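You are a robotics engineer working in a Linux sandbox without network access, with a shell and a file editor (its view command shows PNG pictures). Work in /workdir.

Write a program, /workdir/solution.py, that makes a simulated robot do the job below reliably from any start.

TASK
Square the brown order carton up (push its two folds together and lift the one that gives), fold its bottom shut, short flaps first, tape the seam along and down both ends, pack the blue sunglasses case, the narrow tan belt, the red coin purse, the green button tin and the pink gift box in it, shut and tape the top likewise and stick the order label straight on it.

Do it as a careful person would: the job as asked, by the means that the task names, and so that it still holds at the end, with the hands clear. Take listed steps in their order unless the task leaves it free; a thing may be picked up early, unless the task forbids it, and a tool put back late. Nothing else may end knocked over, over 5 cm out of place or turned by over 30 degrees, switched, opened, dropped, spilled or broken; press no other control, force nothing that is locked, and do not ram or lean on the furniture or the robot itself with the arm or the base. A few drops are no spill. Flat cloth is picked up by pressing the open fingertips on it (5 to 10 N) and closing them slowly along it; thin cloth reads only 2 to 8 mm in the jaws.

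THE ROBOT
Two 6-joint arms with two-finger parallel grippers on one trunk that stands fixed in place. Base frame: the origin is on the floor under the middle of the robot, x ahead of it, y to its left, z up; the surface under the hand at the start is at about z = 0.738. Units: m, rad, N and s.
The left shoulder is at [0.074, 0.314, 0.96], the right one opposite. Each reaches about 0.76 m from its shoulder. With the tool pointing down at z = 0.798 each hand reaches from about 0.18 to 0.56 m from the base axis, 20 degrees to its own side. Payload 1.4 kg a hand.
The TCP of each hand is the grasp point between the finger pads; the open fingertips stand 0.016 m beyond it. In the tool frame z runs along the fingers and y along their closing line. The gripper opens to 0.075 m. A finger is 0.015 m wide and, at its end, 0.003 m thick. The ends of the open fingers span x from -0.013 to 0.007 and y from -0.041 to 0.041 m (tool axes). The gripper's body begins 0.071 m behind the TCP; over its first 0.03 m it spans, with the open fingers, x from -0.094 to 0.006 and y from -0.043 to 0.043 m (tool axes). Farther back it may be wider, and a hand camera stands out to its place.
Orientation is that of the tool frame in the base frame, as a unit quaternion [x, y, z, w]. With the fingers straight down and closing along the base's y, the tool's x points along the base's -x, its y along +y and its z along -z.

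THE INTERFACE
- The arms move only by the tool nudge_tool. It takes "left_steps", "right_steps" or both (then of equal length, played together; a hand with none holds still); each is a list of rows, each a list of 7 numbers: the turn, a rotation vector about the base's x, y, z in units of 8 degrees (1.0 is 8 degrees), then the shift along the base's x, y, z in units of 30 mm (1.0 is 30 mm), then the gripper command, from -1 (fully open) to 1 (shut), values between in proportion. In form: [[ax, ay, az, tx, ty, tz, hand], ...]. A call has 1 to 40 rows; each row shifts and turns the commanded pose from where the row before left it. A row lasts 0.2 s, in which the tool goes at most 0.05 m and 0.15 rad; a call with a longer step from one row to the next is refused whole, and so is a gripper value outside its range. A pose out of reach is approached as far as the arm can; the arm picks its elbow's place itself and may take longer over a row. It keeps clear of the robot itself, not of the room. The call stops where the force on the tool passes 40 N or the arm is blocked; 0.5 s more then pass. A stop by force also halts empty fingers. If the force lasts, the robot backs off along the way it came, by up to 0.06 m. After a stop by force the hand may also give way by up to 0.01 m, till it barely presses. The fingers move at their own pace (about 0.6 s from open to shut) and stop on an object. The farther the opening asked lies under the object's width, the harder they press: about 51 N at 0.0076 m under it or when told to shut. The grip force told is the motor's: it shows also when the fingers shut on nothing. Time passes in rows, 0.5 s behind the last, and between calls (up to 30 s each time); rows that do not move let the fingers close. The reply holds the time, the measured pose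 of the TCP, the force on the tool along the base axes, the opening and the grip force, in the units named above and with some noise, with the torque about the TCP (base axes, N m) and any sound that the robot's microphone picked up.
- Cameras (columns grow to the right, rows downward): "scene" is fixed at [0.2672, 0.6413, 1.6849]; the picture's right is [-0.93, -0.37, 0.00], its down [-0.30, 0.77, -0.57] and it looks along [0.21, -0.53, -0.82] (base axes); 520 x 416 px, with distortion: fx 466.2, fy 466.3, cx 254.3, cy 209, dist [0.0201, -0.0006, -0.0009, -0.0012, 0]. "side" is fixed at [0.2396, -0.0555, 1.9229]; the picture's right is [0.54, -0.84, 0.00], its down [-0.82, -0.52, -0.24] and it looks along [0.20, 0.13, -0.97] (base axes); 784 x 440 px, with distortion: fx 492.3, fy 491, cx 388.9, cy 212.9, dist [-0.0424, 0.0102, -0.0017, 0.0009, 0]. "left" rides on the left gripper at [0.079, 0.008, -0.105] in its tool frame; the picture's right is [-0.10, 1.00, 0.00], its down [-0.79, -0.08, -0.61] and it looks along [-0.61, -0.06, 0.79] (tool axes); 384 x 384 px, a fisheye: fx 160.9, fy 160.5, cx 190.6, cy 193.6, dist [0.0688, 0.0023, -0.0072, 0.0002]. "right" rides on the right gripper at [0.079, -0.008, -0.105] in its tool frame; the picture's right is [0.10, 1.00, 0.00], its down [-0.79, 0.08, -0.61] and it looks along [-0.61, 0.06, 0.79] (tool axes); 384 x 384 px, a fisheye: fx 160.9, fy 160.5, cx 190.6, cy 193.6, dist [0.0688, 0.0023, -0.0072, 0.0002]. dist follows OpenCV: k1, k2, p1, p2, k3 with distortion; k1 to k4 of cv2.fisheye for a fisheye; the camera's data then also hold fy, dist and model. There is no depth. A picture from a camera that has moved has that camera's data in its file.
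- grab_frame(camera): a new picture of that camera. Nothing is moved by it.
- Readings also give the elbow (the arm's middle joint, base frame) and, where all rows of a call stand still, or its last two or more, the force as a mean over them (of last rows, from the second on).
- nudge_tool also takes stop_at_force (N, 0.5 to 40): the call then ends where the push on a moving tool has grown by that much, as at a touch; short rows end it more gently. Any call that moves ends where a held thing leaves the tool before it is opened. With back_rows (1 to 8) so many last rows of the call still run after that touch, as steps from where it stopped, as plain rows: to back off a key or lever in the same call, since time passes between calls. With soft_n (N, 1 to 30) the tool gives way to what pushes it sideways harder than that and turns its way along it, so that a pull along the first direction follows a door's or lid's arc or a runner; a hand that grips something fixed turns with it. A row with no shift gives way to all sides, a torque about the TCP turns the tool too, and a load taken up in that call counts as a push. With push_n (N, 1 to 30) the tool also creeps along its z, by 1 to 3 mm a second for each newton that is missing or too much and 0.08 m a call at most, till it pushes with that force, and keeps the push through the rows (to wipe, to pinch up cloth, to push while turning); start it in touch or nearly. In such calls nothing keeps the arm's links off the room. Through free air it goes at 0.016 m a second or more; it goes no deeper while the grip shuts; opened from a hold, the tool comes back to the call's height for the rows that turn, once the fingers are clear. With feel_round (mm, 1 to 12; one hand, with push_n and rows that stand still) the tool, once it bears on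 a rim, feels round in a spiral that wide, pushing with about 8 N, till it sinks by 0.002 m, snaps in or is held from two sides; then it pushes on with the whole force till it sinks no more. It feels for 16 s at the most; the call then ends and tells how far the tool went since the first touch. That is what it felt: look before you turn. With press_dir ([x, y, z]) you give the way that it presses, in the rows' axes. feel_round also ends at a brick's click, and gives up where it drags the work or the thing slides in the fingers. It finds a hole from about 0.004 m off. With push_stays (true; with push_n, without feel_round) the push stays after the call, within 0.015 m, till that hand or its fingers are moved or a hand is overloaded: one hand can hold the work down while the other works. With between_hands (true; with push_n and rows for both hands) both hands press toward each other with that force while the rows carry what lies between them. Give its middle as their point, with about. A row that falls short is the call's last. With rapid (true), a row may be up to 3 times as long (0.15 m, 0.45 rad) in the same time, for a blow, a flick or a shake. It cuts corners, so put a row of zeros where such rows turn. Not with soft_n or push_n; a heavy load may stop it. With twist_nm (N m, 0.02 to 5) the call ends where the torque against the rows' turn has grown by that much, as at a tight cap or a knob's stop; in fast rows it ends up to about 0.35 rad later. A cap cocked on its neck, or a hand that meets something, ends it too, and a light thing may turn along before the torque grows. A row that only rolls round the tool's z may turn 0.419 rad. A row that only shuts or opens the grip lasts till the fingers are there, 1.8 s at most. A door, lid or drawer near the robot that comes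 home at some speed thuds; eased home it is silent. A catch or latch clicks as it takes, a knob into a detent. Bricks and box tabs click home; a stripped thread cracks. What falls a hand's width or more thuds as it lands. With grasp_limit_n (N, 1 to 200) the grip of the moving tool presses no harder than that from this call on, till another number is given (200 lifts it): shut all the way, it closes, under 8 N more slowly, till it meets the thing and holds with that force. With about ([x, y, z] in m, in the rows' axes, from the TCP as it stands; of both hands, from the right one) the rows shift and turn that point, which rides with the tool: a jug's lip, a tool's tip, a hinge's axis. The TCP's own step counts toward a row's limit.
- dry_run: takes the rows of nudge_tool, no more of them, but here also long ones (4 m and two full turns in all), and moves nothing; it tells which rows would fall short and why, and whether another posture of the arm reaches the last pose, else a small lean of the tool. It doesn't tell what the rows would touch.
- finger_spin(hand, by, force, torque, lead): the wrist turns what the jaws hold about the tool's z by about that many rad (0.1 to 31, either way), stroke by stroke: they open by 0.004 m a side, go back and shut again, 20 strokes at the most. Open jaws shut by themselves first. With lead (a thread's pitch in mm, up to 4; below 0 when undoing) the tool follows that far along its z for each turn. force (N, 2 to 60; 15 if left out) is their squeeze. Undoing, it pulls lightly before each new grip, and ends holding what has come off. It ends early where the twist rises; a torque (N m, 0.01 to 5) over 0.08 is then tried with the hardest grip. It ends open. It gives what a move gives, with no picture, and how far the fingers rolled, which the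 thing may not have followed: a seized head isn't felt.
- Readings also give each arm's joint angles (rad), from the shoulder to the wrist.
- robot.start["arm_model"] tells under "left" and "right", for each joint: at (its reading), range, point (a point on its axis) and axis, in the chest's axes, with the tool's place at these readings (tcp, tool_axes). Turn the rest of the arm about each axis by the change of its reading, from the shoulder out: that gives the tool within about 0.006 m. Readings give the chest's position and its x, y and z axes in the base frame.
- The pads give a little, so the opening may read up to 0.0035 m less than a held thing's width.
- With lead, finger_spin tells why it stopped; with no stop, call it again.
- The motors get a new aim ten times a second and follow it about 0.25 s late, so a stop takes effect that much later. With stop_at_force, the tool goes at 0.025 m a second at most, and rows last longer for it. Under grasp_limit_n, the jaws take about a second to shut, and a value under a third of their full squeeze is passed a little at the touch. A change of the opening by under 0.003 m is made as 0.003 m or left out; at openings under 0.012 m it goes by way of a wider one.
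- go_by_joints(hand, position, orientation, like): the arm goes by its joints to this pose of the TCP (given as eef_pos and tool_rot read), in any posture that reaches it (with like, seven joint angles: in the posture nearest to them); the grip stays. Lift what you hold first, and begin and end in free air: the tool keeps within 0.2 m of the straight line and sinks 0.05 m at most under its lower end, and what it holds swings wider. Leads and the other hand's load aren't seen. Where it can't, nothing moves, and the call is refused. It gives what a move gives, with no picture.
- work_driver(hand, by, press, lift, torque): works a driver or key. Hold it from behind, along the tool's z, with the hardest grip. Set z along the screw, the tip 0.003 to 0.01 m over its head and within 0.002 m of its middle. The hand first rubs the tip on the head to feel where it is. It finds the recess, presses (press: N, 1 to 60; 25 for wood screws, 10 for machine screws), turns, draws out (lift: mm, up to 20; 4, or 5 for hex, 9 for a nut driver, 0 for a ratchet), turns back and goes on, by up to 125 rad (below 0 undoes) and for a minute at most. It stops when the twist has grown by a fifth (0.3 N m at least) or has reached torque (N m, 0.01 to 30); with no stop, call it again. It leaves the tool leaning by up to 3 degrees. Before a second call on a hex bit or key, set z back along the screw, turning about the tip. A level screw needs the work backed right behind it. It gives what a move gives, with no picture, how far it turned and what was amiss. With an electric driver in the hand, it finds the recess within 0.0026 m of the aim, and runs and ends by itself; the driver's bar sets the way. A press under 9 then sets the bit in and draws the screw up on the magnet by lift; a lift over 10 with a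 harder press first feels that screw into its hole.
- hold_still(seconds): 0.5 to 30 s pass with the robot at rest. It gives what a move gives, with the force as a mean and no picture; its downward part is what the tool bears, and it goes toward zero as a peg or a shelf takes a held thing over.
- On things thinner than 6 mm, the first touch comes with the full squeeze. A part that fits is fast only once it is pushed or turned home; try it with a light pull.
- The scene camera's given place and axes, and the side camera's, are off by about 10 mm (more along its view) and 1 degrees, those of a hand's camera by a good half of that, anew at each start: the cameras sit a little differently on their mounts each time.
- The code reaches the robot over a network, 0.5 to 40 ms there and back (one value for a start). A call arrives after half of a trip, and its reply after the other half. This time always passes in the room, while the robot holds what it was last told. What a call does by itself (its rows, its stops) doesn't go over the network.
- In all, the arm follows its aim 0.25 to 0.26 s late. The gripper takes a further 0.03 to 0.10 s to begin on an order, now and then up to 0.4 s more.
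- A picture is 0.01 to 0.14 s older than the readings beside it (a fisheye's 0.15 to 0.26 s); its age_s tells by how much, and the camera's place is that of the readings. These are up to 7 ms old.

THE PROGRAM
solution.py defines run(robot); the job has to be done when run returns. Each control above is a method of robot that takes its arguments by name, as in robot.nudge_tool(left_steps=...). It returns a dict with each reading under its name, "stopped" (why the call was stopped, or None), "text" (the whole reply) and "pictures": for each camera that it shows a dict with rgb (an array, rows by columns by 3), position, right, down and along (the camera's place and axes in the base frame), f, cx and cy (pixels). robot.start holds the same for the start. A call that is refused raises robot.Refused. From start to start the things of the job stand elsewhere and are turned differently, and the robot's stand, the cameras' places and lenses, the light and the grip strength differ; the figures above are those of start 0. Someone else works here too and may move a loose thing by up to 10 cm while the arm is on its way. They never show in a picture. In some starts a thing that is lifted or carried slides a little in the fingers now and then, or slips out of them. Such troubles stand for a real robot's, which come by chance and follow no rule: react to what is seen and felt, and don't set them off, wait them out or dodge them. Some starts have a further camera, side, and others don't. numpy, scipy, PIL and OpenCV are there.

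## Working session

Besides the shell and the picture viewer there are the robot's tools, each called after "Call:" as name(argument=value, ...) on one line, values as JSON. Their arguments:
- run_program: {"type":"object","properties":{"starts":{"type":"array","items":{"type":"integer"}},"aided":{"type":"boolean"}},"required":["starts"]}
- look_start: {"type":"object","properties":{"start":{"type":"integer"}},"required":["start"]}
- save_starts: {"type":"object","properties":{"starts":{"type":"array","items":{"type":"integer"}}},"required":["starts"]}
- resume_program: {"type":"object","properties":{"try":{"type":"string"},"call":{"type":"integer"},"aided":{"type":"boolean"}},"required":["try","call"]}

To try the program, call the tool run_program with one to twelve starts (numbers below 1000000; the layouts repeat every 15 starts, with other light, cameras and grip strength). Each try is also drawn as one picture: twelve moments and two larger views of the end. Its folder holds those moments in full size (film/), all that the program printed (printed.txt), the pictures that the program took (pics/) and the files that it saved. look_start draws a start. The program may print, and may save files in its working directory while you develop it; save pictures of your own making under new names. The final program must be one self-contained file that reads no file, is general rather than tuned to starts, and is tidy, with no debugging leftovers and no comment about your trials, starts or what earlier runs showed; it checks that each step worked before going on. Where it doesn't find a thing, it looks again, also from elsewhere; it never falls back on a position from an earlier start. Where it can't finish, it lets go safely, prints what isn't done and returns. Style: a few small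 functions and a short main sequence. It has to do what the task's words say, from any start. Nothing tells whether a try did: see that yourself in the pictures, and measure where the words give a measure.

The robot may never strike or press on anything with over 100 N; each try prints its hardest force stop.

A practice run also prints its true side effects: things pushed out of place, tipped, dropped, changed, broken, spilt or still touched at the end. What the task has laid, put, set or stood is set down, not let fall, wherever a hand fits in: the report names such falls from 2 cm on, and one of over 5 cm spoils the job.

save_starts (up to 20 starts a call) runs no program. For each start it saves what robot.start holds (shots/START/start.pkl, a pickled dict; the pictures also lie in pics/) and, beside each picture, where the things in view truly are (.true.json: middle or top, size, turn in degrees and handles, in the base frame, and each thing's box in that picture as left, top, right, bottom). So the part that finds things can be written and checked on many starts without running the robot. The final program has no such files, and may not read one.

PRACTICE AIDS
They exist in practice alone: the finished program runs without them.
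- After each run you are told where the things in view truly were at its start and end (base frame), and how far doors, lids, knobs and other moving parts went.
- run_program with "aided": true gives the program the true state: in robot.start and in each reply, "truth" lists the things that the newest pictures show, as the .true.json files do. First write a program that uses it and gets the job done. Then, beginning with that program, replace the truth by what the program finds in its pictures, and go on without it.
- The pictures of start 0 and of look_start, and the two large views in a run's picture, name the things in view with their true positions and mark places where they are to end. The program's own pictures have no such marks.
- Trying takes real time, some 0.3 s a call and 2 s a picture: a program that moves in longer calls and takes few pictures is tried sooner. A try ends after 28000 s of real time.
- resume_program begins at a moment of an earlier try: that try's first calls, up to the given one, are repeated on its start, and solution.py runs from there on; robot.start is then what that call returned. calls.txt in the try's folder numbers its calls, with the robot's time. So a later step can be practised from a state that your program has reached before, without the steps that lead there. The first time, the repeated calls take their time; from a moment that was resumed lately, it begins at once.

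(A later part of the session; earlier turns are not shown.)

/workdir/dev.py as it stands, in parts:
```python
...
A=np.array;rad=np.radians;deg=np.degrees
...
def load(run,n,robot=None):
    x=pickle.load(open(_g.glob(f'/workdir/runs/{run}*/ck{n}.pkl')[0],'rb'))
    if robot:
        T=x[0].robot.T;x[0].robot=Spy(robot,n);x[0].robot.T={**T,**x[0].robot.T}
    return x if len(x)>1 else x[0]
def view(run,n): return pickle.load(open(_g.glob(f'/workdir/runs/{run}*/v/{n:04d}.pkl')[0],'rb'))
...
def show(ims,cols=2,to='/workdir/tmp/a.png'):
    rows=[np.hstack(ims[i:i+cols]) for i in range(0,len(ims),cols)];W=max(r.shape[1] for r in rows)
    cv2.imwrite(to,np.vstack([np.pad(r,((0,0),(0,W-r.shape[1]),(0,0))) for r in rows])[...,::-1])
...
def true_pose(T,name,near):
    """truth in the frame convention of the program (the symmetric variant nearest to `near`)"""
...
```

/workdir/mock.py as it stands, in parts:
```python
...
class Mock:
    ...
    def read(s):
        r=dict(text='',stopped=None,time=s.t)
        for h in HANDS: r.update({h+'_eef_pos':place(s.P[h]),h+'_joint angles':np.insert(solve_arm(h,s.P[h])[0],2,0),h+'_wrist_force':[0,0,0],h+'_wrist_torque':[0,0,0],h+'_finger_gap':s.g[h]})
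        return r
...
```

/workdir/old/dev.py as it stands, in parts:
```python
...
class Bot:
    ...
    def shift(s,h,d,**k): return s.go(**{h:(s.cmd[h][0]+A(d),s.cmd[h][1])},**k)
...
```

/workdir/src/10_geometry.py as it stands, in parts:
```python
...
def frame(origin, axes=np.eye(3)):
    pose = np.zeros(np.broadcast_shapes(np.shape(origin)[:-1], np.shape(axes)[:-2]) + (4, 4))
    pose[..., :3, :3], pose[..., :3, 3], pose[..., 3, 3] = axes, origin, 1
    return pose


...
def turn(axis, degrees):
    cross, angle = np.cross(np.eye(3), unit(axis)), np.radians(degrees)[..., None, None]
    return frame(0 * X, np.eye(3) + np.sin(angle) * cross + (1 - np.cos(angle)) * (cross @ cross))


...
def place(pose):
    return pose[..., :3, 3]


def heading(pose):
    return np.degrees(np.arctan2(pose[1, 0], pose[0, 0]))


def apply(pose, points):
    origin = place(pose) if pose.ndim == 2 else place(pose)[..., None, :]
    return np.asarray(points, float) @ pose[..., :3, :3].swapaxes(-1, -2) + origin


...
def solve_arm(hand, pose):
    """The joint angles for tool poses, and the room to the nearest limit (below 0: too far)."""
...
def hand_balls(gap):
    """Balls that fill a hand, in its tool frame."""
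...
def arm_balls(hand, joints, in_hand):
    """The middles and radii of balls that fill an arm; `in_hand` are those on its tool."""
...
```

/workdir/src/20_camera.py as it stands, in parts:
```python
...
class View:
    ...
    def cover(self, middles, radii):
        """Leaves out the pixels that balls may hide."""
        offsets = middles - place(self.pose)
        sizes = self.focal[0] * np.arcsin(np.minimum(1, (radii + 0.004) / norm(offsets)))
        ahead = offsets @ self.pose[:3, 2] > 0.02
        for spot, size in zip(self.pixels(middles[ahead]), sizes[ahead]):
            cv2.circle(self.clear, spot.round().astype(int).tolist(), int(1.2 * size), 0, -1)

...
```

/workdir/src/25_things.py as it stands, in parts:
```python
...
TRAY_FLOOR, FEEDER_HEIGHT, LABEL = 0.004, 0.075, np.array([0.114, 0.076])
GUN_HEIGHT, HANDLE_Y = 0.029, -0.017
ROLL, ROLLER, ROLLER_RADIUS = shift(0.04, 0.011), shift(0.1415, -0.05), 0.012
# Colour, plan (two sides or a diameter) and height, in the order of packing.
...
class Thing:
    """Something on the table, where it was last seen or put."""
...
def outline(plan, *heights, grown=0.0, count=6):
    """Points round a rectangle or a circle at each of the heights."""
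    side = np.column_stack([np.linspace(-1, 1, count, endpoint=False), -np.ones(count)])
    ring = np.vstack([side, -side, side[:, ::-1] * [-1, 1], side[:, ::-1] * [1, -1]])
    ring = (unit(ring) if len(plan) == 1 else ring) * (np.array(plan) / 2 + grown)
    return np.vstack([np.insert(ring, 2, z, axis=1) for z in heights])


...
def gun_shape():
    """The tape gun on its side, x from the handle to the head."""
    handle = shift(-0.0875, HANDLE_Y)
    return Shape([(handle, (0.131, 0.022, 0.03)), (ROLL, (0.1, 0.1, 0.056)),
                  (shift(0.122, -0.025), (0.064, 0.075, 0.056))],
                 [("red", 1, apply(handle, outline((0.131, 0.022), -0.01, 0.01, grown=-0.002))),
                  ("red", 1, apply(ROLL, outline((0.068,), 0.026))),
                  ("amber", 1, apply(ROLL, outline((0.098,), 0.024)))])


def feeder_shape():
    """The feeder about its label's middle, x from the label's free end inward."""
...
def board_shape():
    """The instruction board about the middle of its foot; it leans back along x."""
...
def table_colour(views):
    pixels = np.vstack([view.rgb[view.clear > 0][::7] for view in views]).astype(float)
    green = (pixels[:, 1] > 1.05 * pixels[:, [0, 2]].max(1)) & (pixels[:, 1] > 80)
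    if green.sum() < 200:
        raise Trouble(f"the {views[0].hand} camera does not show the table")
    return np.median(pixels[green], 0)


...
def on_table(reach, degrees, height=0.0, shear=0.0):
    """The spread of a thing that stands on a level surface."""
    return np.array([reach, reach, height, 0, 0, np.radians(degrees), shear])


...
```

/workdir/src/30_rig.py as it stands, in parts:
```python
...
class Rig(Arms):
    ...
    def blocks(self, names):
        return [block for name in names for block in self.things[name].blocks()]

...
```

```bash
cd /workdir && cat dev.py mock.py solution.py; cat py
```

```text
"""dev helpers: loads src/*.py into this namespace, wraps the robot to log truth and to checkpoint."""
import glob as _g, pickle, os, time, sys, copy
for _f in sorted(_g.glob('/workdir/src/[0-9]*.py')): exec(compile(open(_f).read(),_f,'exec'))
np.set_printoptions(precision=3,suppress=True,linewidth=200)
A=np.array;rad=np.radians;deg=np.degrees
NAMES={'sunglasses case':'blue sunglasses case','belt':'narrow tan belt','coin purse':'red coin purse','button tin':'green button tin','gift box':'pink gift box','tape gun':'red tape gun','label':'order label','tray':'cream picking tray'}
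class Spy:
    """stands in for robot: counts calls, keeps truth, prints unusual reply lines"""
    def __init__(s,robot,n=0):
        s.r=robot;s.start=robot.start;s.Refused=robot.Refused;s.n=n;s.T={};s.now={};s.took(robot.start,False)
    def took(s,r,show=True):
        if 'truth' in r:
            s.now={t['name'].replace('brown order carton ',''):t for t in r['truth']};s.T.update(s.now)
        extra=[l for l in r['text'].split('\n') if not l.startswith(('time','left_','right_','chest','stops so','taken')) and 'joints allow' not in l]
        if extra and show:print('  #',s.n,extra)
    def __getattr__(s,k):
        if k.startswith('__') or k=='r': raise AttributeError(k)
        def f(**kw):
            s.n+=1;r=getattr(s.r,k)(**kw);s.took(r);return r
        return f
    def __getstate__(s): return dict(n=s.n,T=s.T,now=s.now)
_look=Rig.look
def _look2(s,*hands):
    V=_look(s,*hands);os.makedirs('v',exist_ok=True)
    for i,v in enumerate(V):
        v.truth=dict(s.robot.now);v.n=s.robot.n-len(V)+1+i;v.things=copy.deepcopy(s.things)
        pickle.dump(v,open('v/%04d.pkl'%v.n,'wb'));cv2.imwrite('v/%04d.png'%v.n,v.rgb[...,::-1])
    return V
Rig.look=_look2
def snap(rig,*cams):
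    os.makedirs('v',exist_ok=True)
    for c in cams or ['scene']: cv2.imwrite('v/%04d.png'%(rig.robot.n+1),rig.robot.grab_frame(camera=c)['pictures'][c]['rgb'][...,::-1])
def ang(rig): return ' '.join(''.join(w[0] for w in k.split())+'=%d'%t['now'] for k,t in sorted(rig.robot.now.items()) if 'now' in t and abs(t['now'])>1.9 and k not in('back wall','right wall'))
def st(rig,tag,hands=HANDS):
    c=rig.robot.now.get('brown order carton',{})
    print(rig.robot.n,tag,*[f"{h[0].upper()}{rig.force(h).round().astype(int)}" for h in hands],'|',ang(rig),c.get('centre',''),c.get('yaw',''),c.get('tilt',''),flush=True)
def save(rig,*more):
    pickle.dump((rig,*more),open('ck%d.pkl'%rig.robot.n,'wb'));print('CK',rig.robot.n,'t=%.0f'%rig.reading['time'])
def load(run,n,robot=None):
    x=pickle.load(open(_g.glob(f'/workdir/runs/{run}*/ck{n}.pkl')[0],'rb'))
    if robot:
        T=x[0].robot.T;x[0].robot=Spy(robot,n);x[0].robot.T={**T,**x[0].robot.T}
    return x if len(x)>1 else x[0]
def view(run,n): return pickle.load(open(_g.glob(f'/workdir/runs/{run}*/v/{n:04d}.pkl')[0],'rb'))
def dmm(a,b): d=difference(a,b);return '%s %s'%((d[:3]*1000).round().astype(int),deg(d[3:]).round(1))
_play=Arms.play
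def _play2(s,paths,**o):
    for h,P in paths.items():
        q,m=solve_arm(h,A(P))
        if m.min()<0.02: print('!! reach',s.robot.n+1,h,m.argmin(),len(P),m.min().round(2),q[m.argmin()])
    r=_play(s,paths,**o)
    with open('log.pkl','ab') as f: pickle.dump(dict(n=s.robot.n,opening=dict(s.opening),sent=dict(s.sent),pose=dict(s.pose),felt={h:s.felt_pose(h) for h in HANDS},truth=s.robot.now,r={k:v for k,v in s.reading.items() if k not in('pictures','truth')}),f)
    if getattr(s,'trace',0): st(s,sys._getframe(2).f_code.co_name)
    return r
Arms.play=_play2
def log(run):
    out=[]
    with open(_g.glob(f'/workdir/runs/{run}*/log.pkl')[0],'rb') as f:
        while True:
            try: out.append(pickle.load(f))
            except EOFError: return out
def ortho(v,F,xr,yr,res=0.0005,grid=0.02):
    """picture of the plane z=0 of frame F; x to the right, y up"""
    x,y=np.meshgrid(np.arange(*xr,res),np.arange(yr[1],yr[0],-res))
    p=v.pixels(apply(F,np.stack([x,y,0*x],-1))).astype(np.float32)
    im=cv2.remap(v.rgb,p[...,0],p[...,1],cv2.INTER_CUBIC)
    if grid:
        for gx in np.arange(-1,1,grid):
            for gy in np.arange(-1,1,grid):
                cv2.circle(im,(int(round((gx-xr[0])/res)),int(round((yr[1]-gy)/res))),1 if min(abs(gx),abs(gy))>1e-6 else 2,(0,0,255),-1)
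    return im
def show(ims,cols=2,to='/workdir/tmp/a.png'):
    rows=[np.hstack(ims[i:i+cols]) for i in range(0,len(ims),cols)];W=max(r.shape[1] for r in rows)
    cv2.imwrite(to,np.vstack([np.pad(r,((0,0),(0,W-r.shape[1]),(0,0))) for r in rows])[...,::-1])
def overlay(v,shape,pose,k=2):
    im=v.rgb.copy();im[v.clear==0]//=2;im=cv2.resize(im,None,fx=k,fy=k,interpolation=2)
    for c,w,p in shape.marks:
        for q in (v.pixels(apply(pose,p))+.5)*k-.5: cv2.circle(im,q.round().astype(int).tolist(),1,(0,0,255) if w>0 else (255,0,255),-1)
    return im
def true_pose(T,name,near):
    """truth in the frame convention of the program (the symmetric variant nearest to `near`)"""
    if name=='carton':
        c=T.get('brown order carton');w=T.get('back wall')
        if not(c and w): return None
        if w['now']>170: return frame(w['pivot'][:2]+[c['foot_top_z'][0]])@turn(Z,deg(np.arctan2(-w['axis'][1],-w['axis'][0])))@shift(0,.205,0)
        F=pointing((A(c['centre'])+w['centre'])/2,w['axis'],np.cross(w['axis'],A(w['pivot'])-w['centre']));V=A([F@turn(a,d) for a,d in((X,0),(X,180),(Y,180),(Z,180))])
    elif NAMES.get(name) in T:
        t=T[NAMES[name]];F=frame(t['centre'])@turn(Z,t['yaw'])
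        if name in GOODS or name=='tray': F=F@shift(z=-t['size'][2]/2)
        V=F@turn(Z,np.arange(0,360,1 if name in('belt','button tin') else 90))
    else: return None
    return V[effort(near,V).argmin()]
_spot=spot;_fit=fit;LAST={}
def fit(views,shape,*a):
    r=_fit(views,shape,*a);LAST['fit']=r
    if len(views)<6 and os.path.isdir('v'): show([overlay(v,shape,r[0]) for v in views],3,'v/fit%04d.png'%views[-1].n)
    return r
def spot(rig,name,views,*a):
    before=rig.things[name].pose;ok=_spot(rig,name,views,*a);t=rig.things[name];T={}
    for v in views:T.update(v.truth)
    F=true_pose(T,name,t.pose);G=getattr(rig,'gauge',None)
    if G is None and F is not None: rig.__dict__.setdefault('pairs',[]).append((place(F),place(t.pose)))
    if G is not None or not ok or name in('board','table'):
        print('  see',rig.robot.n,name,'%.2f'%LAST['fit'][1],'' if ok else 'NO',place(t.pose)[:2],'%.0f'%heading(t.pose),'skew %.0f'%t.skew if abs(t.skew)>.1 else '','moved %.0f'%(1000*norm(place(before)-place(t.pose))),'err '+dmm(G@F,t.pose) if F is not None and G is not None else '',flush=True)
    if G is None and name=='tray' and hasattr(rig,'pairs'):
        a,b=map(A,zip(*rig.pairs));ca,cb=(a-a.mean(0))@[1,1j,0],(b-b.mean(0))@[1,1j,0]
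        rig.gauge=frame(b[0])@turn(Z,deg(np.angle((cb*ca.conj()).sum())))@frame(-a[0]);print('  gauge',dmm(np.eye(4),rig.gauge),((apply(rig.gauge,a)-b)[1:,:2]*1000).round().ravel())
    return ok
"""kinematics-only stand-in, to check reach and routes offline"""
import dev
from dev import *
class Mock:
    class Refused(Exception): pass
    def __init__(s,poses): s.P=dict(poses);s.g={h:.075 for h in HANDS};s.t=0;s.n=0;s.now={};s.T={};s.start=s.read()
    def read(s):
        r=dict(text='',stopped=None,time=s.t)
        for h in HANDS: r.update({h+'_eef_pos':place(s.P[h]),h+'_joint angles':np.insert(solve_arm(h,s.P[h])[0],2,0),h+'_wrist_force':[0,0,0],h+'_wrist_torque':[0,0,0],h+'_finger_gap':s.g[h]})
        return r
    def nudge_tool(s,**k):
        s.n+=1
        for h in HANDS:
            for r in map(A,k.get(h+'_steps',[])):
                assert norm(r[3:6])*.03<=.05 and rad(norm(r[:3])*8)<=.15,r
                s.P[h]=frame(place(s.P[h])+.03*r[3:6],Rotation.from_rotvec(rad(8*r[:3])).as_matrix()@s.P[h][:3,:3]);s.g[h]=(1-r[6])*WIDE/2
        s.t+=.5+.2*max(len(k.get(h+'_steps',[])) for h in HANDS);return s.read()
    def hold_still(s,seconds): s.t+=seconds;s.n+=1;return s.read()
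def mocked(rig):
    rig.offsets={h:np.zeros(6) for h in HANDS};rig.sent=dict(rig.pose);rig.robot=Mock(rig.pose);rig.reading=rig.robot.start
    Rig.look=lambda s,*h:[];dev.spot=lambda *a:True
    def play(s,paths,**o):
        for h,P in paths.items():
            q,m=solve_arm(h,A(P));w=[f.function for f in __import__('inspect').stack(0)[1:4]]
            if m.min()<0.02: print('!! reach',w,h,m.argmin(),len(P),m.min().round(2),q[m.argmin()])
            th,s.things=s.things,{k:t for k,t in s.things.items() if k=='board'}
            c=s.clearance(h,A(P),other=A(paths.get(OTHER[h],s.pose[OTHER[h]])));c2=s.clearance(h,A(P));s.things=th
            if c.min()<.003: print('!! near',w,h,c.argmin(),len(P),c.min().round(3),'arm' if c2.min()>c.min() else 'body/board')
        return dev._play(s,paths,**o)
    Arms.play=play;return rig
import sys; sys.path.insert(0,'/workdir')
from dev import *
def run(robot):
    rig=Rig(Spy(robot));V=map_table(rig);save(rig,V)
    for hand,name,offs in((LEFT,'tray',[(-.2,.1,.25),(0,-.2,.25),(-.05,0,.3)]),(RIGHT,'tape gun',[(-.1,.1,.25),(-.1,-.1,.25)]),(RIGHT,'label',[(-.12,0,.15),(0,.1,.18)])):
        for o in offs: rig.aim(hand,place(rig.things[name].pose),o);rig.look(hand)
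    rig.park(LEFT);rig.park(RIGHT);snap(rig);save(rig,V)
#!/bin/bash
cd /workdir; PYTHONPATH=$PYTHONPATH:/workdir:/workdir/tmp OMP_NUM_THREADS=1 OPENBLAS_NUM_THREADS=1 python3 "$@"
```

```bash
cd /workdir && cat exp.py
```

```text
from dev import *
def flat(rig):
    t=rig.robot.T['back wall'];z=rig.robot.T['brown order carton']['foot_top_z'][0]
    return frame(t['pivot'][:2]+[rig.__dict__.setdefault('table',z)])@turn(Z,deg(np.arctan2(-t['axis'][1],-t['axis'][0])))@shift(0,.41,0)
def P(C,h,a,z,t,fa=0,fz=0): return bearing_on(h,tip(C@shift(0,-a,z)@turn(X,-t*SIDE[h])@turn(Y,-8)@pointing([0,0,0],-Z,Y)),C[:3,:3]@[0,-fa,fz])
def slide(rig,goal):
    C=flat(rig);both=lambda C,z,f:{LEFT:P(C,LEFT,.04,z,0,0,f),RIGHT:P(C,RIGHT,.366,z,0,0,f)}
    rig.opening={h:0 for h in HANDS}
    rig.swing(both(C,.12,0));rig.move(both(C,.03,0));rig.move(both(C,.01,-7),.05)
    rig.move(both(goal,.01,-7),.08);rig.move({RIGHT:both(goal,.08,0)[RIGHT]});rig.move(both(goal,.08,0));snap(rig,'scene');st(rig,'slid')
def square(rig):
    C=flat(rig)
    rig.move({LEFT:[P(C,LEFT,-.016,z,35) for z in(.04,.002)],RIGHT:[P(C,RIGHT,.424,z,-5) for z in(.04,.002)]})
    rig.move({LEFT:P(C,LEFT,0,.001,35,2),RIGHT:P(C,RIGHT,.41,.001,-5,-2)},.04)
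    H=lambda f,z:{LEFT:P(C,LEFT,-.002,0,35,f,-3-f/8),RIGHT:P(C,RIGHT,.411,z,-5,-f,0)}
    rig.move(H(5,.001),.04)
    for f in (6,12,15,18,21,24):
        rig.move(H(f,.03),.06)
        if rig.robot.T['left wall']['now']>6:break
    st(rig,f)
    def at(th,f,s,ll,lr,zl,deep=.008):
        p=A([.24+.17*np.cos(rad(th)),.004+.17*np.sin(rad(th))]);u=unit(p)*f
        return {LEFT:P(C,LEFT,s-.002,zl,ll,u[0],0),RIGHT:P(C,RIGHT,s+p[0]+.004,p[1]-deep,lr,*-u)}
    for a in ((20,7,0,35,-5,.001),(35,6,0,35,-8,.001),(50,5,0,35,-10,.001),(65,5,0,35,-10,.003),(78,4,.03,40,-10,.008),(90,4,.065,45,-8,.012),(105,3,.11,55,-3,.014),(120,3,.15,60,-3,.014),(130,3,.175,60,-3,.014)):
        rig.move(at(*a),.06)
        if a[0] in(50,90,130):st(rig,a[0])
    rig.robot.hold_still(seconds=25)
    rig.move({RIGHT:shift(0,-.06,.072)@rig.pose[RIGHT]},.012);snap(rig,'scene');st(rig,'off',[RIGHT])
def sq(K,d,f,up=.015,phase=25,tilt=22):
    tilt=min(tilt,deg(np.arcsin(.24/max(.3,-(K@turn(Y,phase))[2,0]))))
    return {h:bearing_on(h,K@shift(0,(.124+d)*s,up)@turn(Y,phase)@turn(Z,tilt*s)@pointing([0,0,0],-s*Y,-Z*s)@shift(-.007,0,-.016),-s*f*K[:3,1]) for h,s in SIDE.items()}
def stand(rig):
    rig.move({LEFT:shift(0,.04,.02)@rig.pose[LEFT],RIGHT:shift(0,-.08,.0)@rig.pose[RIGHT]})
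    B=box(rig);K=frame(place(B))@turn(Z,heading(B)-90)
    rig.opening={h:.06 for h in HANDS}
    rig.swing(sq(K,.04,0,.06));rig.move(sq(K,.02,0));rig.move(sq(K,-.001,6),.04);st(rig,'sq')
    rig.move(sq(shift(z=.02)@K,-.001,6),.06)
    for a in (0,15,30,45,60,75,90):
        K=shift(.43,0.02,rig.table+.018+.089*np.cos(rad(a))+.136*np.sin(rad(a)))@turn(Y,a)
        rig.move(sq(K,-.001,6),.1)
        if rig.force(LEFT)[1]<3:st(rig,a);return
    K=shift(z=-.015)@K;rig.move(sq(K,-.001,6),.04);st(rig,'down')
    rig.move(sq(K,.03,0),.04);snap(rig,'scene');st(rig,'off');save(rig)
def standing(rig):
    B=box(rig);return frame([*place(B)[:2],rig.table])@turn(Z,heading(B)-90)
def short(S,h,phi,r=.06,off=0,lean=32,fwd=15):
    s=SIDE[h];c,n=np.cos(rad(phi)),np.sin(rad(phi));t=.007+off
    return tip(S@shift(0,s*(.12-r*n+t*c),.183+r*c+t*n)@turn(Y,-fwd)@turn(X,-lean*s)@pointing([0,0,0],-Z,Y))
def long(S,h,phi,r=.065,off=0,y=.015):
    s=SIDE[h];c,n=np.cos(rad(phi)),np.sin(rad(phi));t=.004+off+.003+.007*abs(c)
    R=turn(Z,phi*.2)@turn(X,-66+phi*.12) if h==LEFT else turn(Z,-45+phi*.3)@turn(X,55)
    return tip(S@shift(s*(.085-r*n+t*c),s*y,.188+r*c+t*n)@R@pointing([0,0,0],-Z,Y))
def press(S,y,z,f,lean=35,x=0,yaw=0,fy=0):
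    return bearing_on(LEFT,tip(S@shift(x,y,z)@turn(Z,yaw)@turn(X,-lean)@pointing([0,0,0],-Z,X)),S[:3,:3]@[0,fy,-f])
def tape(S,g,s,z,l,fs=0,fz=0,x=0,top=.192):
    P=S@gun([x,s,top+z],90,l)@g
    P=bearing_on(RIGHT,P,4.5*Z,inverse(g)@shift(.03,0,0))
    return bearing_on(RIGHT,P,S[:3,:3]@[0,fs,fz],inverse(g)@ROLLER)
def rol(rig,S,g,tag,top=.192):
    F=inverse(S)@rig.felt_pose(RIGHT)@inverse(g)@ROLLER
    print(rig.robot.n,tag,((place(F)-[0,0,top])*1000).round(),'axis',F[:3,2].round(2),'lam %.0f'%deg(np.arctan2(-F[1,0],-F[2,0])),'F',rig.force(RIGHT).round(),'L',rig.force(LEFT).round(),ang(rig),rig.robot.now.get('brown order carton',{}).get('centre'))
def lab(L,t,d=0,z=0,s=1,yaw=0): return L@shift(-.057+.014-d,0,z)@turn(Z,yaw)@turn(Y,t)@pointing([0,0,0],X,Z*s)@inverse(FINGERTIP)
```

```bash
cd /workdir && grep -n -A8 "^def hold\|^def gun\|^def tip\|^def box" old/dev1.py | head -60; ls old tmp runs | head -150; cat tmp/vt.py
```

```text
42:def tip(T): return T@inverse(FINGERTIP)
43-def dmm(a,b): d=difference(a,b);return '%s %s'%((d[:3]*1000).round(1),deg(d[3:]).round(2))
44-_play=Rig.play
45-def _play2(s,paths,**o):
46-    for h,P in paths.items():
47-        q,m=solve_arm(h,A(P))
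48-        if m.min()<0.02: print('!! reach',h,m.argmin(),len(P),m.min().round(2),q[m.argmin()])
49-    r=_play(s,paths,**o)
50-    with open('log.pkl','ab') as f: pickle.dump(dict(n=s.robot.n,opening=dict(s.opening),slack=dict(s.slack),sent=dict(s.sent),pose=dict(s.pose),felt={h:s.felt_pose(h) for h in HANDS},truth=s.robot.now,r={k:v for k,v in s.reading.items() if k not in('pictures','truth','text')}),f)
--
73:def hold(beta,gx=-0.045,gz=0): return shift(gx,-0.017,gz)@turn(Y,-beta)@pointing([0,0,0],-Z,Y)
74:def gun(p,psi,lam): return frame(p)@turn(Z,psi)@turn(Y,lam)@frame([0,0,0],A([[0,0,-1.],[-1,0,0],[0,1,0]]).T)@inverse(ROLLER)
75-def ft(rig,tag,h=RIGHT):
76-    d=difference(rig.sent[h],rig.motor_pose(h))
77-    print(rig.robot.n,tag,'e',(d[:3]*1000).round().astype(int),deg(d[3:]).round().astype(int),'F',rig.force(h).round().astype(int),'T',A(rig.reading[h+'_wrist_torque']).round(1),'gap %.1f'%(1000*rig.gap(h)),flush=True)
78-def at_call(rig,run,n):
79-    l=[l for l in log(run) if l['n']<=n][-1];rig.sent,rig.pose=l['sent'],l['pose'];rig.reading=rig.robot.start if 'left_eef_pos' in rig.robot.start else l['r'];rig.robot.n=n
80-    if 'opening' in l: rig.opening=l['opening'];rig.slack=l['slack']
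81:def box(rig):
82-    """true carton frame: origin in the middle, x along the seam (toward the left wall), z from bottom to top"""
83-    T=rig.robot.now
84-    if 'left wall' not in T or 'right wall' not in T: snap(rig,'scene');T=rig.robot.now
85-    if 'left wall' in T and 'right wall' in T:
86-        l,r=A(T['left wall']['centre']),A(T['right wall']['centre']);z=-unit(T['left wall']['axis']);x=unit(l-r);o=(l+r)/2
87-    else:
88-        w=T['left wall'];z=-unit(w['axis']);c=A(w['centre']);u=unit(A(w['pivot'])-c);x=-turn(-z,w['now'])[:3,:3].T@u;o=c-.122*x;print('guess',x)
89-    return pointing(o,z,np.cross(z,x))
old:
ba.py
dev.py
dev1.py
feat.py
fitm.py
fitm2.py
geo.py
kin.py
src1
tips.py

runs:
002_start12
003_start12
004_start4
005_start13
005_start4
005_start8
008_start4
009_start4
010_start4
011_start4
012_start4
013_start4
014_start4
015_start4
016_start4
017_start4
018_start4
019_start4
020_start4
021_start4
022_start4
023_start4
024_start4
025_start4
026_start4
027_start19
027_start34
028_start4
029_start4
030_start4
031_start4
032_start4
033_start4
034_start4
035_start4
036_start4
037_start4
038_start4
039_start4
040_start4
041_start4
042_start4
043_start4
044_start4
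045_start4
046_start4
047_start4
048_start4
049_start4
050_start4
051_start4
052_start15
052_start16
052_start17
052_start18
052_start20
052_start21
052_start22
052_start24
052_start25
052_start26
052_start28
052_start29
053_start20
053_start21
053_start25
054_start30
055_start26
055_start30
055_start31
055_start32

tmp:
a.png
b.png
c.png
cal.py
expo.py
lay.py
med_left.png
med_right.png
o0
o1
paint.py
s.py
s2.py
t.py
vt.py
from dev import *
S=(15,16,17,20,21,22,24,25,26,28,29)
NAMES={'sunglasses case':'blue sunglasses case','belt':'narrow tan belt','coin purse':'red coin purse','button tin':'green button tin','gift box':'pink gift box'}
def data(s):
    rig=load('052_start%d'%s,25);C=[view('052_start%d'%s,n) for n in(27,28,30,31)];R=rig.references
    for v in R+C: v.clear=v.clear_mask()
    for h in HANDS:
        g=table_colour([v for v in R if v.hand==h])
        for v in R+C:
            if v.hand==h:v.green=g
    return rig.robot.T,R,C
def err(r,F,sym=360): 
    p,a=r;return '%s %4.1f a%.2f'%(((place(p)-place(F))*1000).round().astype(int),(heading(p)-heading(F)+sym/2)%sym-sym/2,a)
if __name__=='__main__':
  for s in S[int(sys.argv[1])::2]:
    T,R,C=data(s);z=T['cream picking tray']['foot_top_z'][0];t0=time.time()
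    F=lambda k:frame(T[k]['centre'])@turn(Z,T[k]['yaw'])
    t=T['back wall'];Cf=frame(t['pivot'][:2]+[z])@turn(Z,deg(np.arctan2(-t['axis'][1],-t['axis'][0])))@shift(0,.205,0)
    r=fit(R,flat_shape(),shift(.45,.05,.74),on_table(.25,60,.025));zz=place(r[0])[2]
    o=['flat '+err(r,Cf)]
    r=fit(R,gun_shape(),shift(.5,-.35,zz+GUN_HEIGHT),on_table(.25,60),4000);o.append('gun '+err(r,F('red tape gun')))
    o.append('close '+err(fit(C[1::2],gun_shape(),r[0],on_table(.1,20)),F('red tape gun')))
    r=fit(R,feeder_shape(),shift(.5,-.5,zz+FEEDER_HEIGHT),on_table(.25,60),4000);o.append('lab '+err(r,F('order label')@turn(Z,90)))
    o.append('close '+err(fit(C[1::2],feeder_shape(),r[0],on_table(.1,20)),F('order label')@turn(Z,90)))
    r=fit(R,tray_shape(),shift(.5,.5,zz),on_table(.25,90));o.append('tray '+err(r,F('cream picking tray')@shift(z=-.006),180));tray=r[0]
    for nm,sh,g,sp in(('board',board_shape(),shift(.7,0,zz),on_table(.22,40)),('table',table_shape(),shift(.25,0,zz),on_table(.2,20)*[1,0,1,1,1,1,1])):
        p,a=fit(R,sh,g,sp);o.append('%s %s %.0f a%.2f'%(nm,place(p)[:2],heading(p),a))
    print(s,' | '.join(o),'%.0fs'%(time.time()-t0))
    print('    ',' | '.join(k[:4]+err(fit(C[::2],good_shape(*g),tray@shift(z=TRAY_FLOOR),on_table(.2,90),3000),F(NAMES[k])@shift(z=-g[2]/2),.01 if len(g[1])==1 else 90 if 'gift' in k else 180) for k,g in GOODS.items()),flush=True)
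```

View /workdir/start0/pics/000_scene.png

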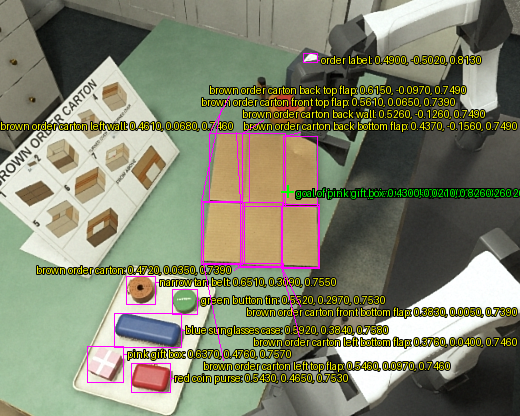

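```bash
cd /workdir && python3 - <<'E'
import re
p='src/25_things.py';s=open(p).read()
s=s.replace("GUN_HEIGHT, HANDLE_Y = 0.029, -0.017","GUN_HEIGHT, HANDLE_Y = 0.029, -0.015").replace("shift(0.1415, -0.05), 0.012","shift(0.143, -0.047), 0.012")
s=s.replace("handle = shift(-0.0875, HANDLE_Y)","handle = shift(-0.082, HANDLE_Y)").replace("outline((0.068,), 0.026)","outline((0.068,), 0.028)").replace("outline((0.098,), 0.024)","outline((0.098,), 0.026)")
open(p,'w').write(s)
E
cat > tmp/vt.py <<'E'
from dev import *
S=(15,16,17,20,21,22,24,25,26,28,29,30,31,32)
def data(s):
    if s>=30:
        rig,V=load('055_start%d'%s,32);return rig.robot.T,V,[]
    rig=load('052_start%d'%s,25);C=[view('052_start%d'%s,n) for n in(27,28,30,31)];R=rig.references
    for v in R+C:
        v.clear=cv2.circle(np.zeros((384,384),np.uint8),(192,192),185,1,-1)
        m,r=arm_balls(v.hand,solve_arm(v.hand,v.tool)[0],hand_balls(WIDE));v.cover(m,r)
    for h in HANDS:
        g=table_colour([v for v in R if v.hand==h])
        for v in R+C:
            if v.hand==h:v.green=g
    return rig.robot.T,R,C
E
cat > tmp/t.py <<'E'
from vt import *
import dev
for s in S[int(sys.argv[1])::2]:
    T,R,C=data(s);z=T['cream picking tray']['foot_top_z'][0];o=[]
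    for k in range(2):
        p,a=dev._fit(R,board_shape(),shift(.75,0,z),on_table(.25,45),4000);o.append('%s %.0f a%.2f'%(place(p)[:2],heading(p),a))
    print(s,*o,flush=True)
E
(./py tmp/t.py 0 > tmp/o0 & ./py tmp/t.py 1 > tmp/o1; wait; cat tmp/o0 tmp/o1 | sort)
```

```text
15 [0.783 0.103] -2 a0.85 [0.783 0.103] -3 a0.85
16 [ 0.66  -0.154] 7 a0.79 [ 0.66  -0.154] 7 a0.79
17 [ 0.66 -0.06] -1 a0.86 [ 0.66 -0.06] -0 a0.86
20 [0.711 0.009] 5 a0.84 [0.711 0.009] 5 a0.84
21 [0.738 0.186] -2 a0.84 [0.738 0.186] -2 a0.84
22 [ 0.739 -0.017] -23 a0.78 [ 0.738 -0.016] -22 a0.78
24 [ 0.704 -0.014] -18 a0.79 [ 0.704 -0.014] -17 a0.79
25 [0.691 0.042] 6 a0.78 [0.691 0.042] 6 a0.78
26 [0.804 0.048] -13 a0.78 [0.804 0.047] -13 a0.78
28 [0.807 0.012] -2 a0.83 [0.807 0.012] -2 a0.83
29 [ 0.708 -0.16 ] 6 a0.85 [ 0.709 -0.159] 6 a0.85
30 [0.773 0.101] -3 a0.85 [0.773 0.101] -3 a0.85
31 [ 0.651 -0.15 ] 6 a0.77 [ 0.652 -0.15 ] 7 a0.77
32 [ 0.656 -0.057] -1 a0.83 [ 0.656 -0.057] -1 a0.83
```

```bash
cd /workdir && cat > tmp/t.py <<'E'
from dev import *
import json
B={0:(.783,.103,-3),1:(.66,-.154,7),2:(.66,-.06,-1),5:(.711,.009,5),6:(.738,.186,-2),7:(.739,-.017,-23),9:(.704,-.014,-18),10:(.691,.042,6),11:(.804,.048,-13),13:(.807,.012,-2),14:(.708,-.16,6)}
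ims=[]
for s in range(15):
    T={}
    for k in (s,s+15,s+30):
        for f in _g.glob(f'shots/{k}/pics/*.true.json') if 0 else __import__('glob').glob(f'shots/{k}/pics/*.true.json'):
            j=json.load(open(f));j=j if isinstance(j,list) else j.get('things',j)
            for t in j: T.setdefault(t['name'].replace('brown order carton ',''),t)
    im=np.full((200,340,3),255,np.uint8);px=lambda p:np.column_stack([170-p[:,1]*230,220-p[:,0]*230]).round().astype(np.int32)
    def dr(F,plan,c): cv2.polylines(im,[px(apply(F,A([[1,1,0],[1,-1,0],[-1,-1,0],[-1,1,0]])*[plan[0]/2,plan[1]/2,0]))],True,c,1)
    C=true_pose(T,'carton',np.eye(4));dr(C,(.272,.41),(150,90,0))
    F=lambda k:frame(T[k]['centre'])@turn(Z,T[k]['yaw'])
    for p,sz in Thing(gun_shape(),F('red tape gun')).blocks(): dr(p,sz,(255,0,0))
    for p,sz in Thing(feeder_shape(),F('order label')@turn(Z,90)).blocks(): dr(p,sz,(0,0,0))
    dr(F('cream picking tray'),T['cream picking tray']['size'],(0,0,255))
    if s in B: dr(shift(*B[s][:2])@turn(Z,B[s][2]),(.005,.42),(0,150,0))
    for x in (.2,.4,.6,.8):
        for y in np.arange(-.6,.7,.2): cv2.circle(im,px(A([[x,y]]))[0].tolist(),1,(90,90,90),-1)
    cv2.putText(im,str(s),(3,15),0,.5,(0,0,0));im[0]=0;im[:,0]=0;ims.append(im)
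show(ims,3)
E
./py tmp/t.py
```

```text
Traceback (most recent call last):
  File "/workdir/tmp/t.py", line 17, in <module>
    dr(F('cream picking tray'),T['cream picking tray']['size'],(0,0,255))
       ~^^^^^^^^^^^^^^^^^^^^^^
  File "/workdir/tmp/t.py", line 14, in <lambda>
    F=lambda k:frame(T[k]['centre'])@turn(Z,T[k]['yaw'])
                     ~^^^
KeyError: 'cream picking tray'
```

View /workdir/tmp/a.png

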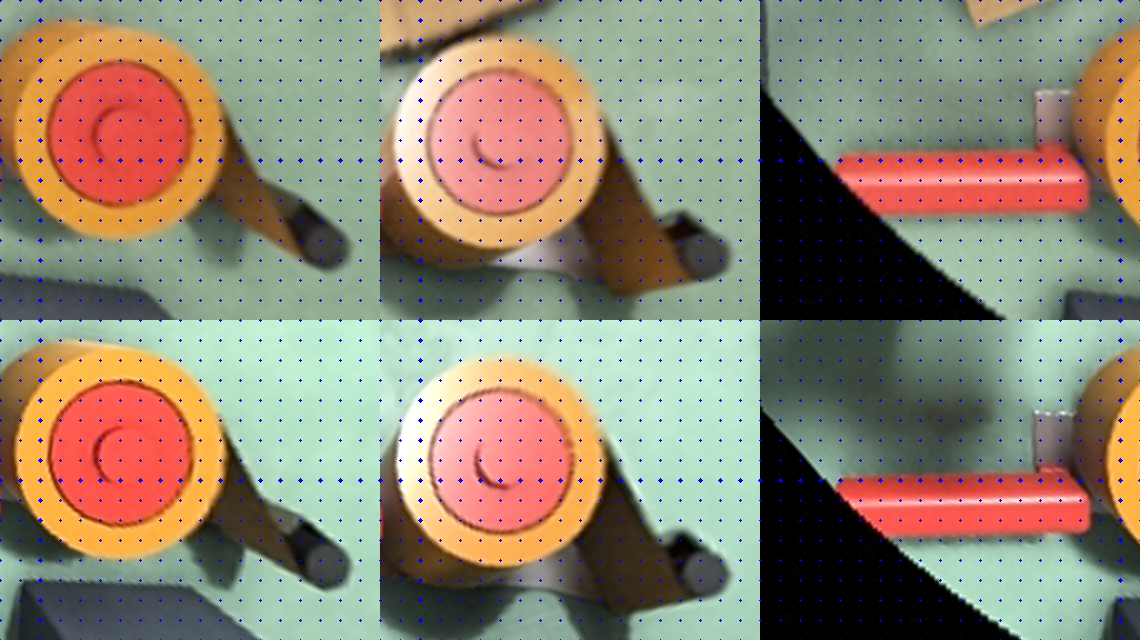

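```bash
cd /workdir && sed -i "s/    dr(F('cream picking tray'),T\['cream picking tray'\]\['size'\],(0,0,255))/    for k in T:\n        if 'tray' in k or k in NAMES.values() and 'gun' not in k: dr(F(k),T[k]['size'],(0,0,255))\n    print(s,[k for k in T if k not in NAMES.values() and 'flap' not in k and 'wall' not in k and k!='brown order carton'],[k for k in NAMES.values() if k not in T])/" tmp/t.py && ./py tmp/t.py
```

```text
0 ['inside', 'label feeder'] []
1 ['inside', 'label feeder'] ['cream picking tray']Traceback (most recent call last):
  File "/workdir/tmp/t.py", line 15, in <module>
    for p,sz in Thing(gun_shape(),F('red tape gun')).blocks(): dr(p,sz,(255,0,0))
                                  ~^^^^^^^^^^^^^^^^
  File "/workdir/tmp/t.py", line 14, in <lambda>
    F=lambda k:frame(T[k]['centre'])@turn(Z,T[k]['yaw'])
                     ~^^^
KeyError: 'red tape gun'
```

View /workdir/tmp/a.png

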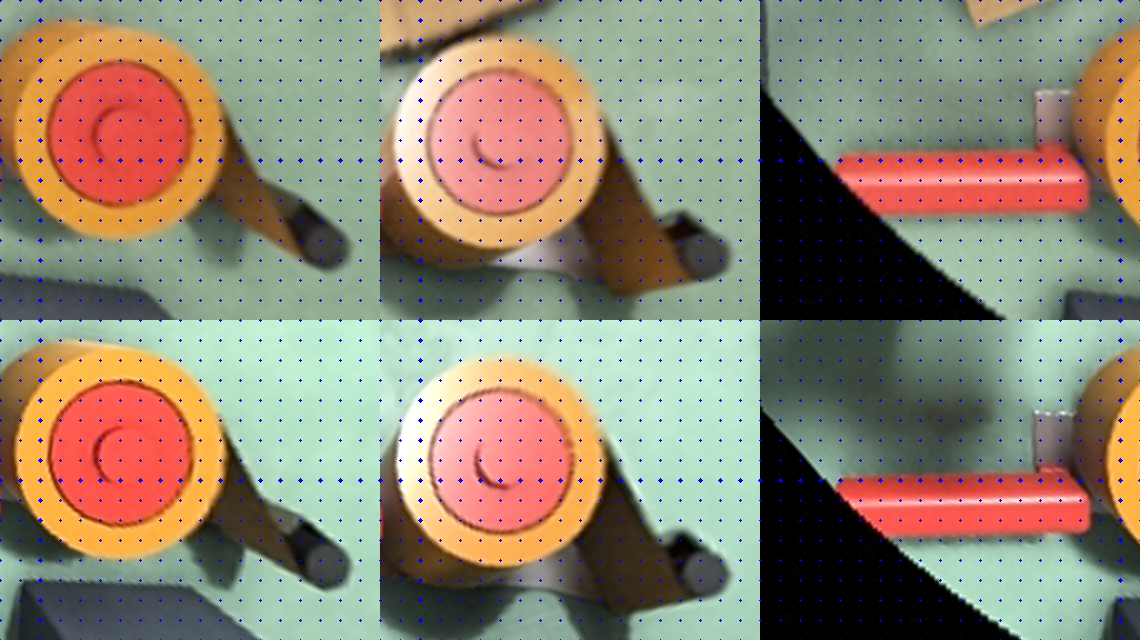

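```bash
cd /workdir && python3 - <<'E'
s=open('tmp/t.py').read()
s=s.replace("    im=np.full((200","    for k in (s,s+15,s+30):\n        for f in __import__('glob').glob(f'runs/05[25]_start{k}/ck*.pkl'):\n            x=pickle.load(open(f,'rb'))[0].robot.T;T={**x,**T}\n    im=np.full((200")
s=s.replace("F=lambda k:frame(T[k]['centre'])@turn(Z,T[k]['yaw'])","F=lambda k:frame(T[k]['centre'])@turn(Z,T[k]['yaw']) if k in T else shift(5)")
open('tmp/t.py','w').write(s)
E
./py tmp/t.py
```

```text
0 ['inside', 'label feeder', 'carton leaflet'] []
1 ['inside', 'label feeder', 'wool winder base'] []
2 ['inside', 'label feeder'] []
3 ['inside', 'label feeder'] []
4 ['inside'] []
5 ['inside', 'label feeder'] []
6 ['inside', 'label feeder'] []
7 ['inside', 'label feeder'] []
8 ['inside'] ['red tape gun', 'cream picking tray']
9 ['inside', 'label feeder'] []
10 ['inside', 'label feeder'] []
11 ['inside', 'label feeder'] []
12 ['inside', 'label feeder'] []
13 ['inside', 'label feeder'] []
14 ['inside', 'label feeder'] []
```

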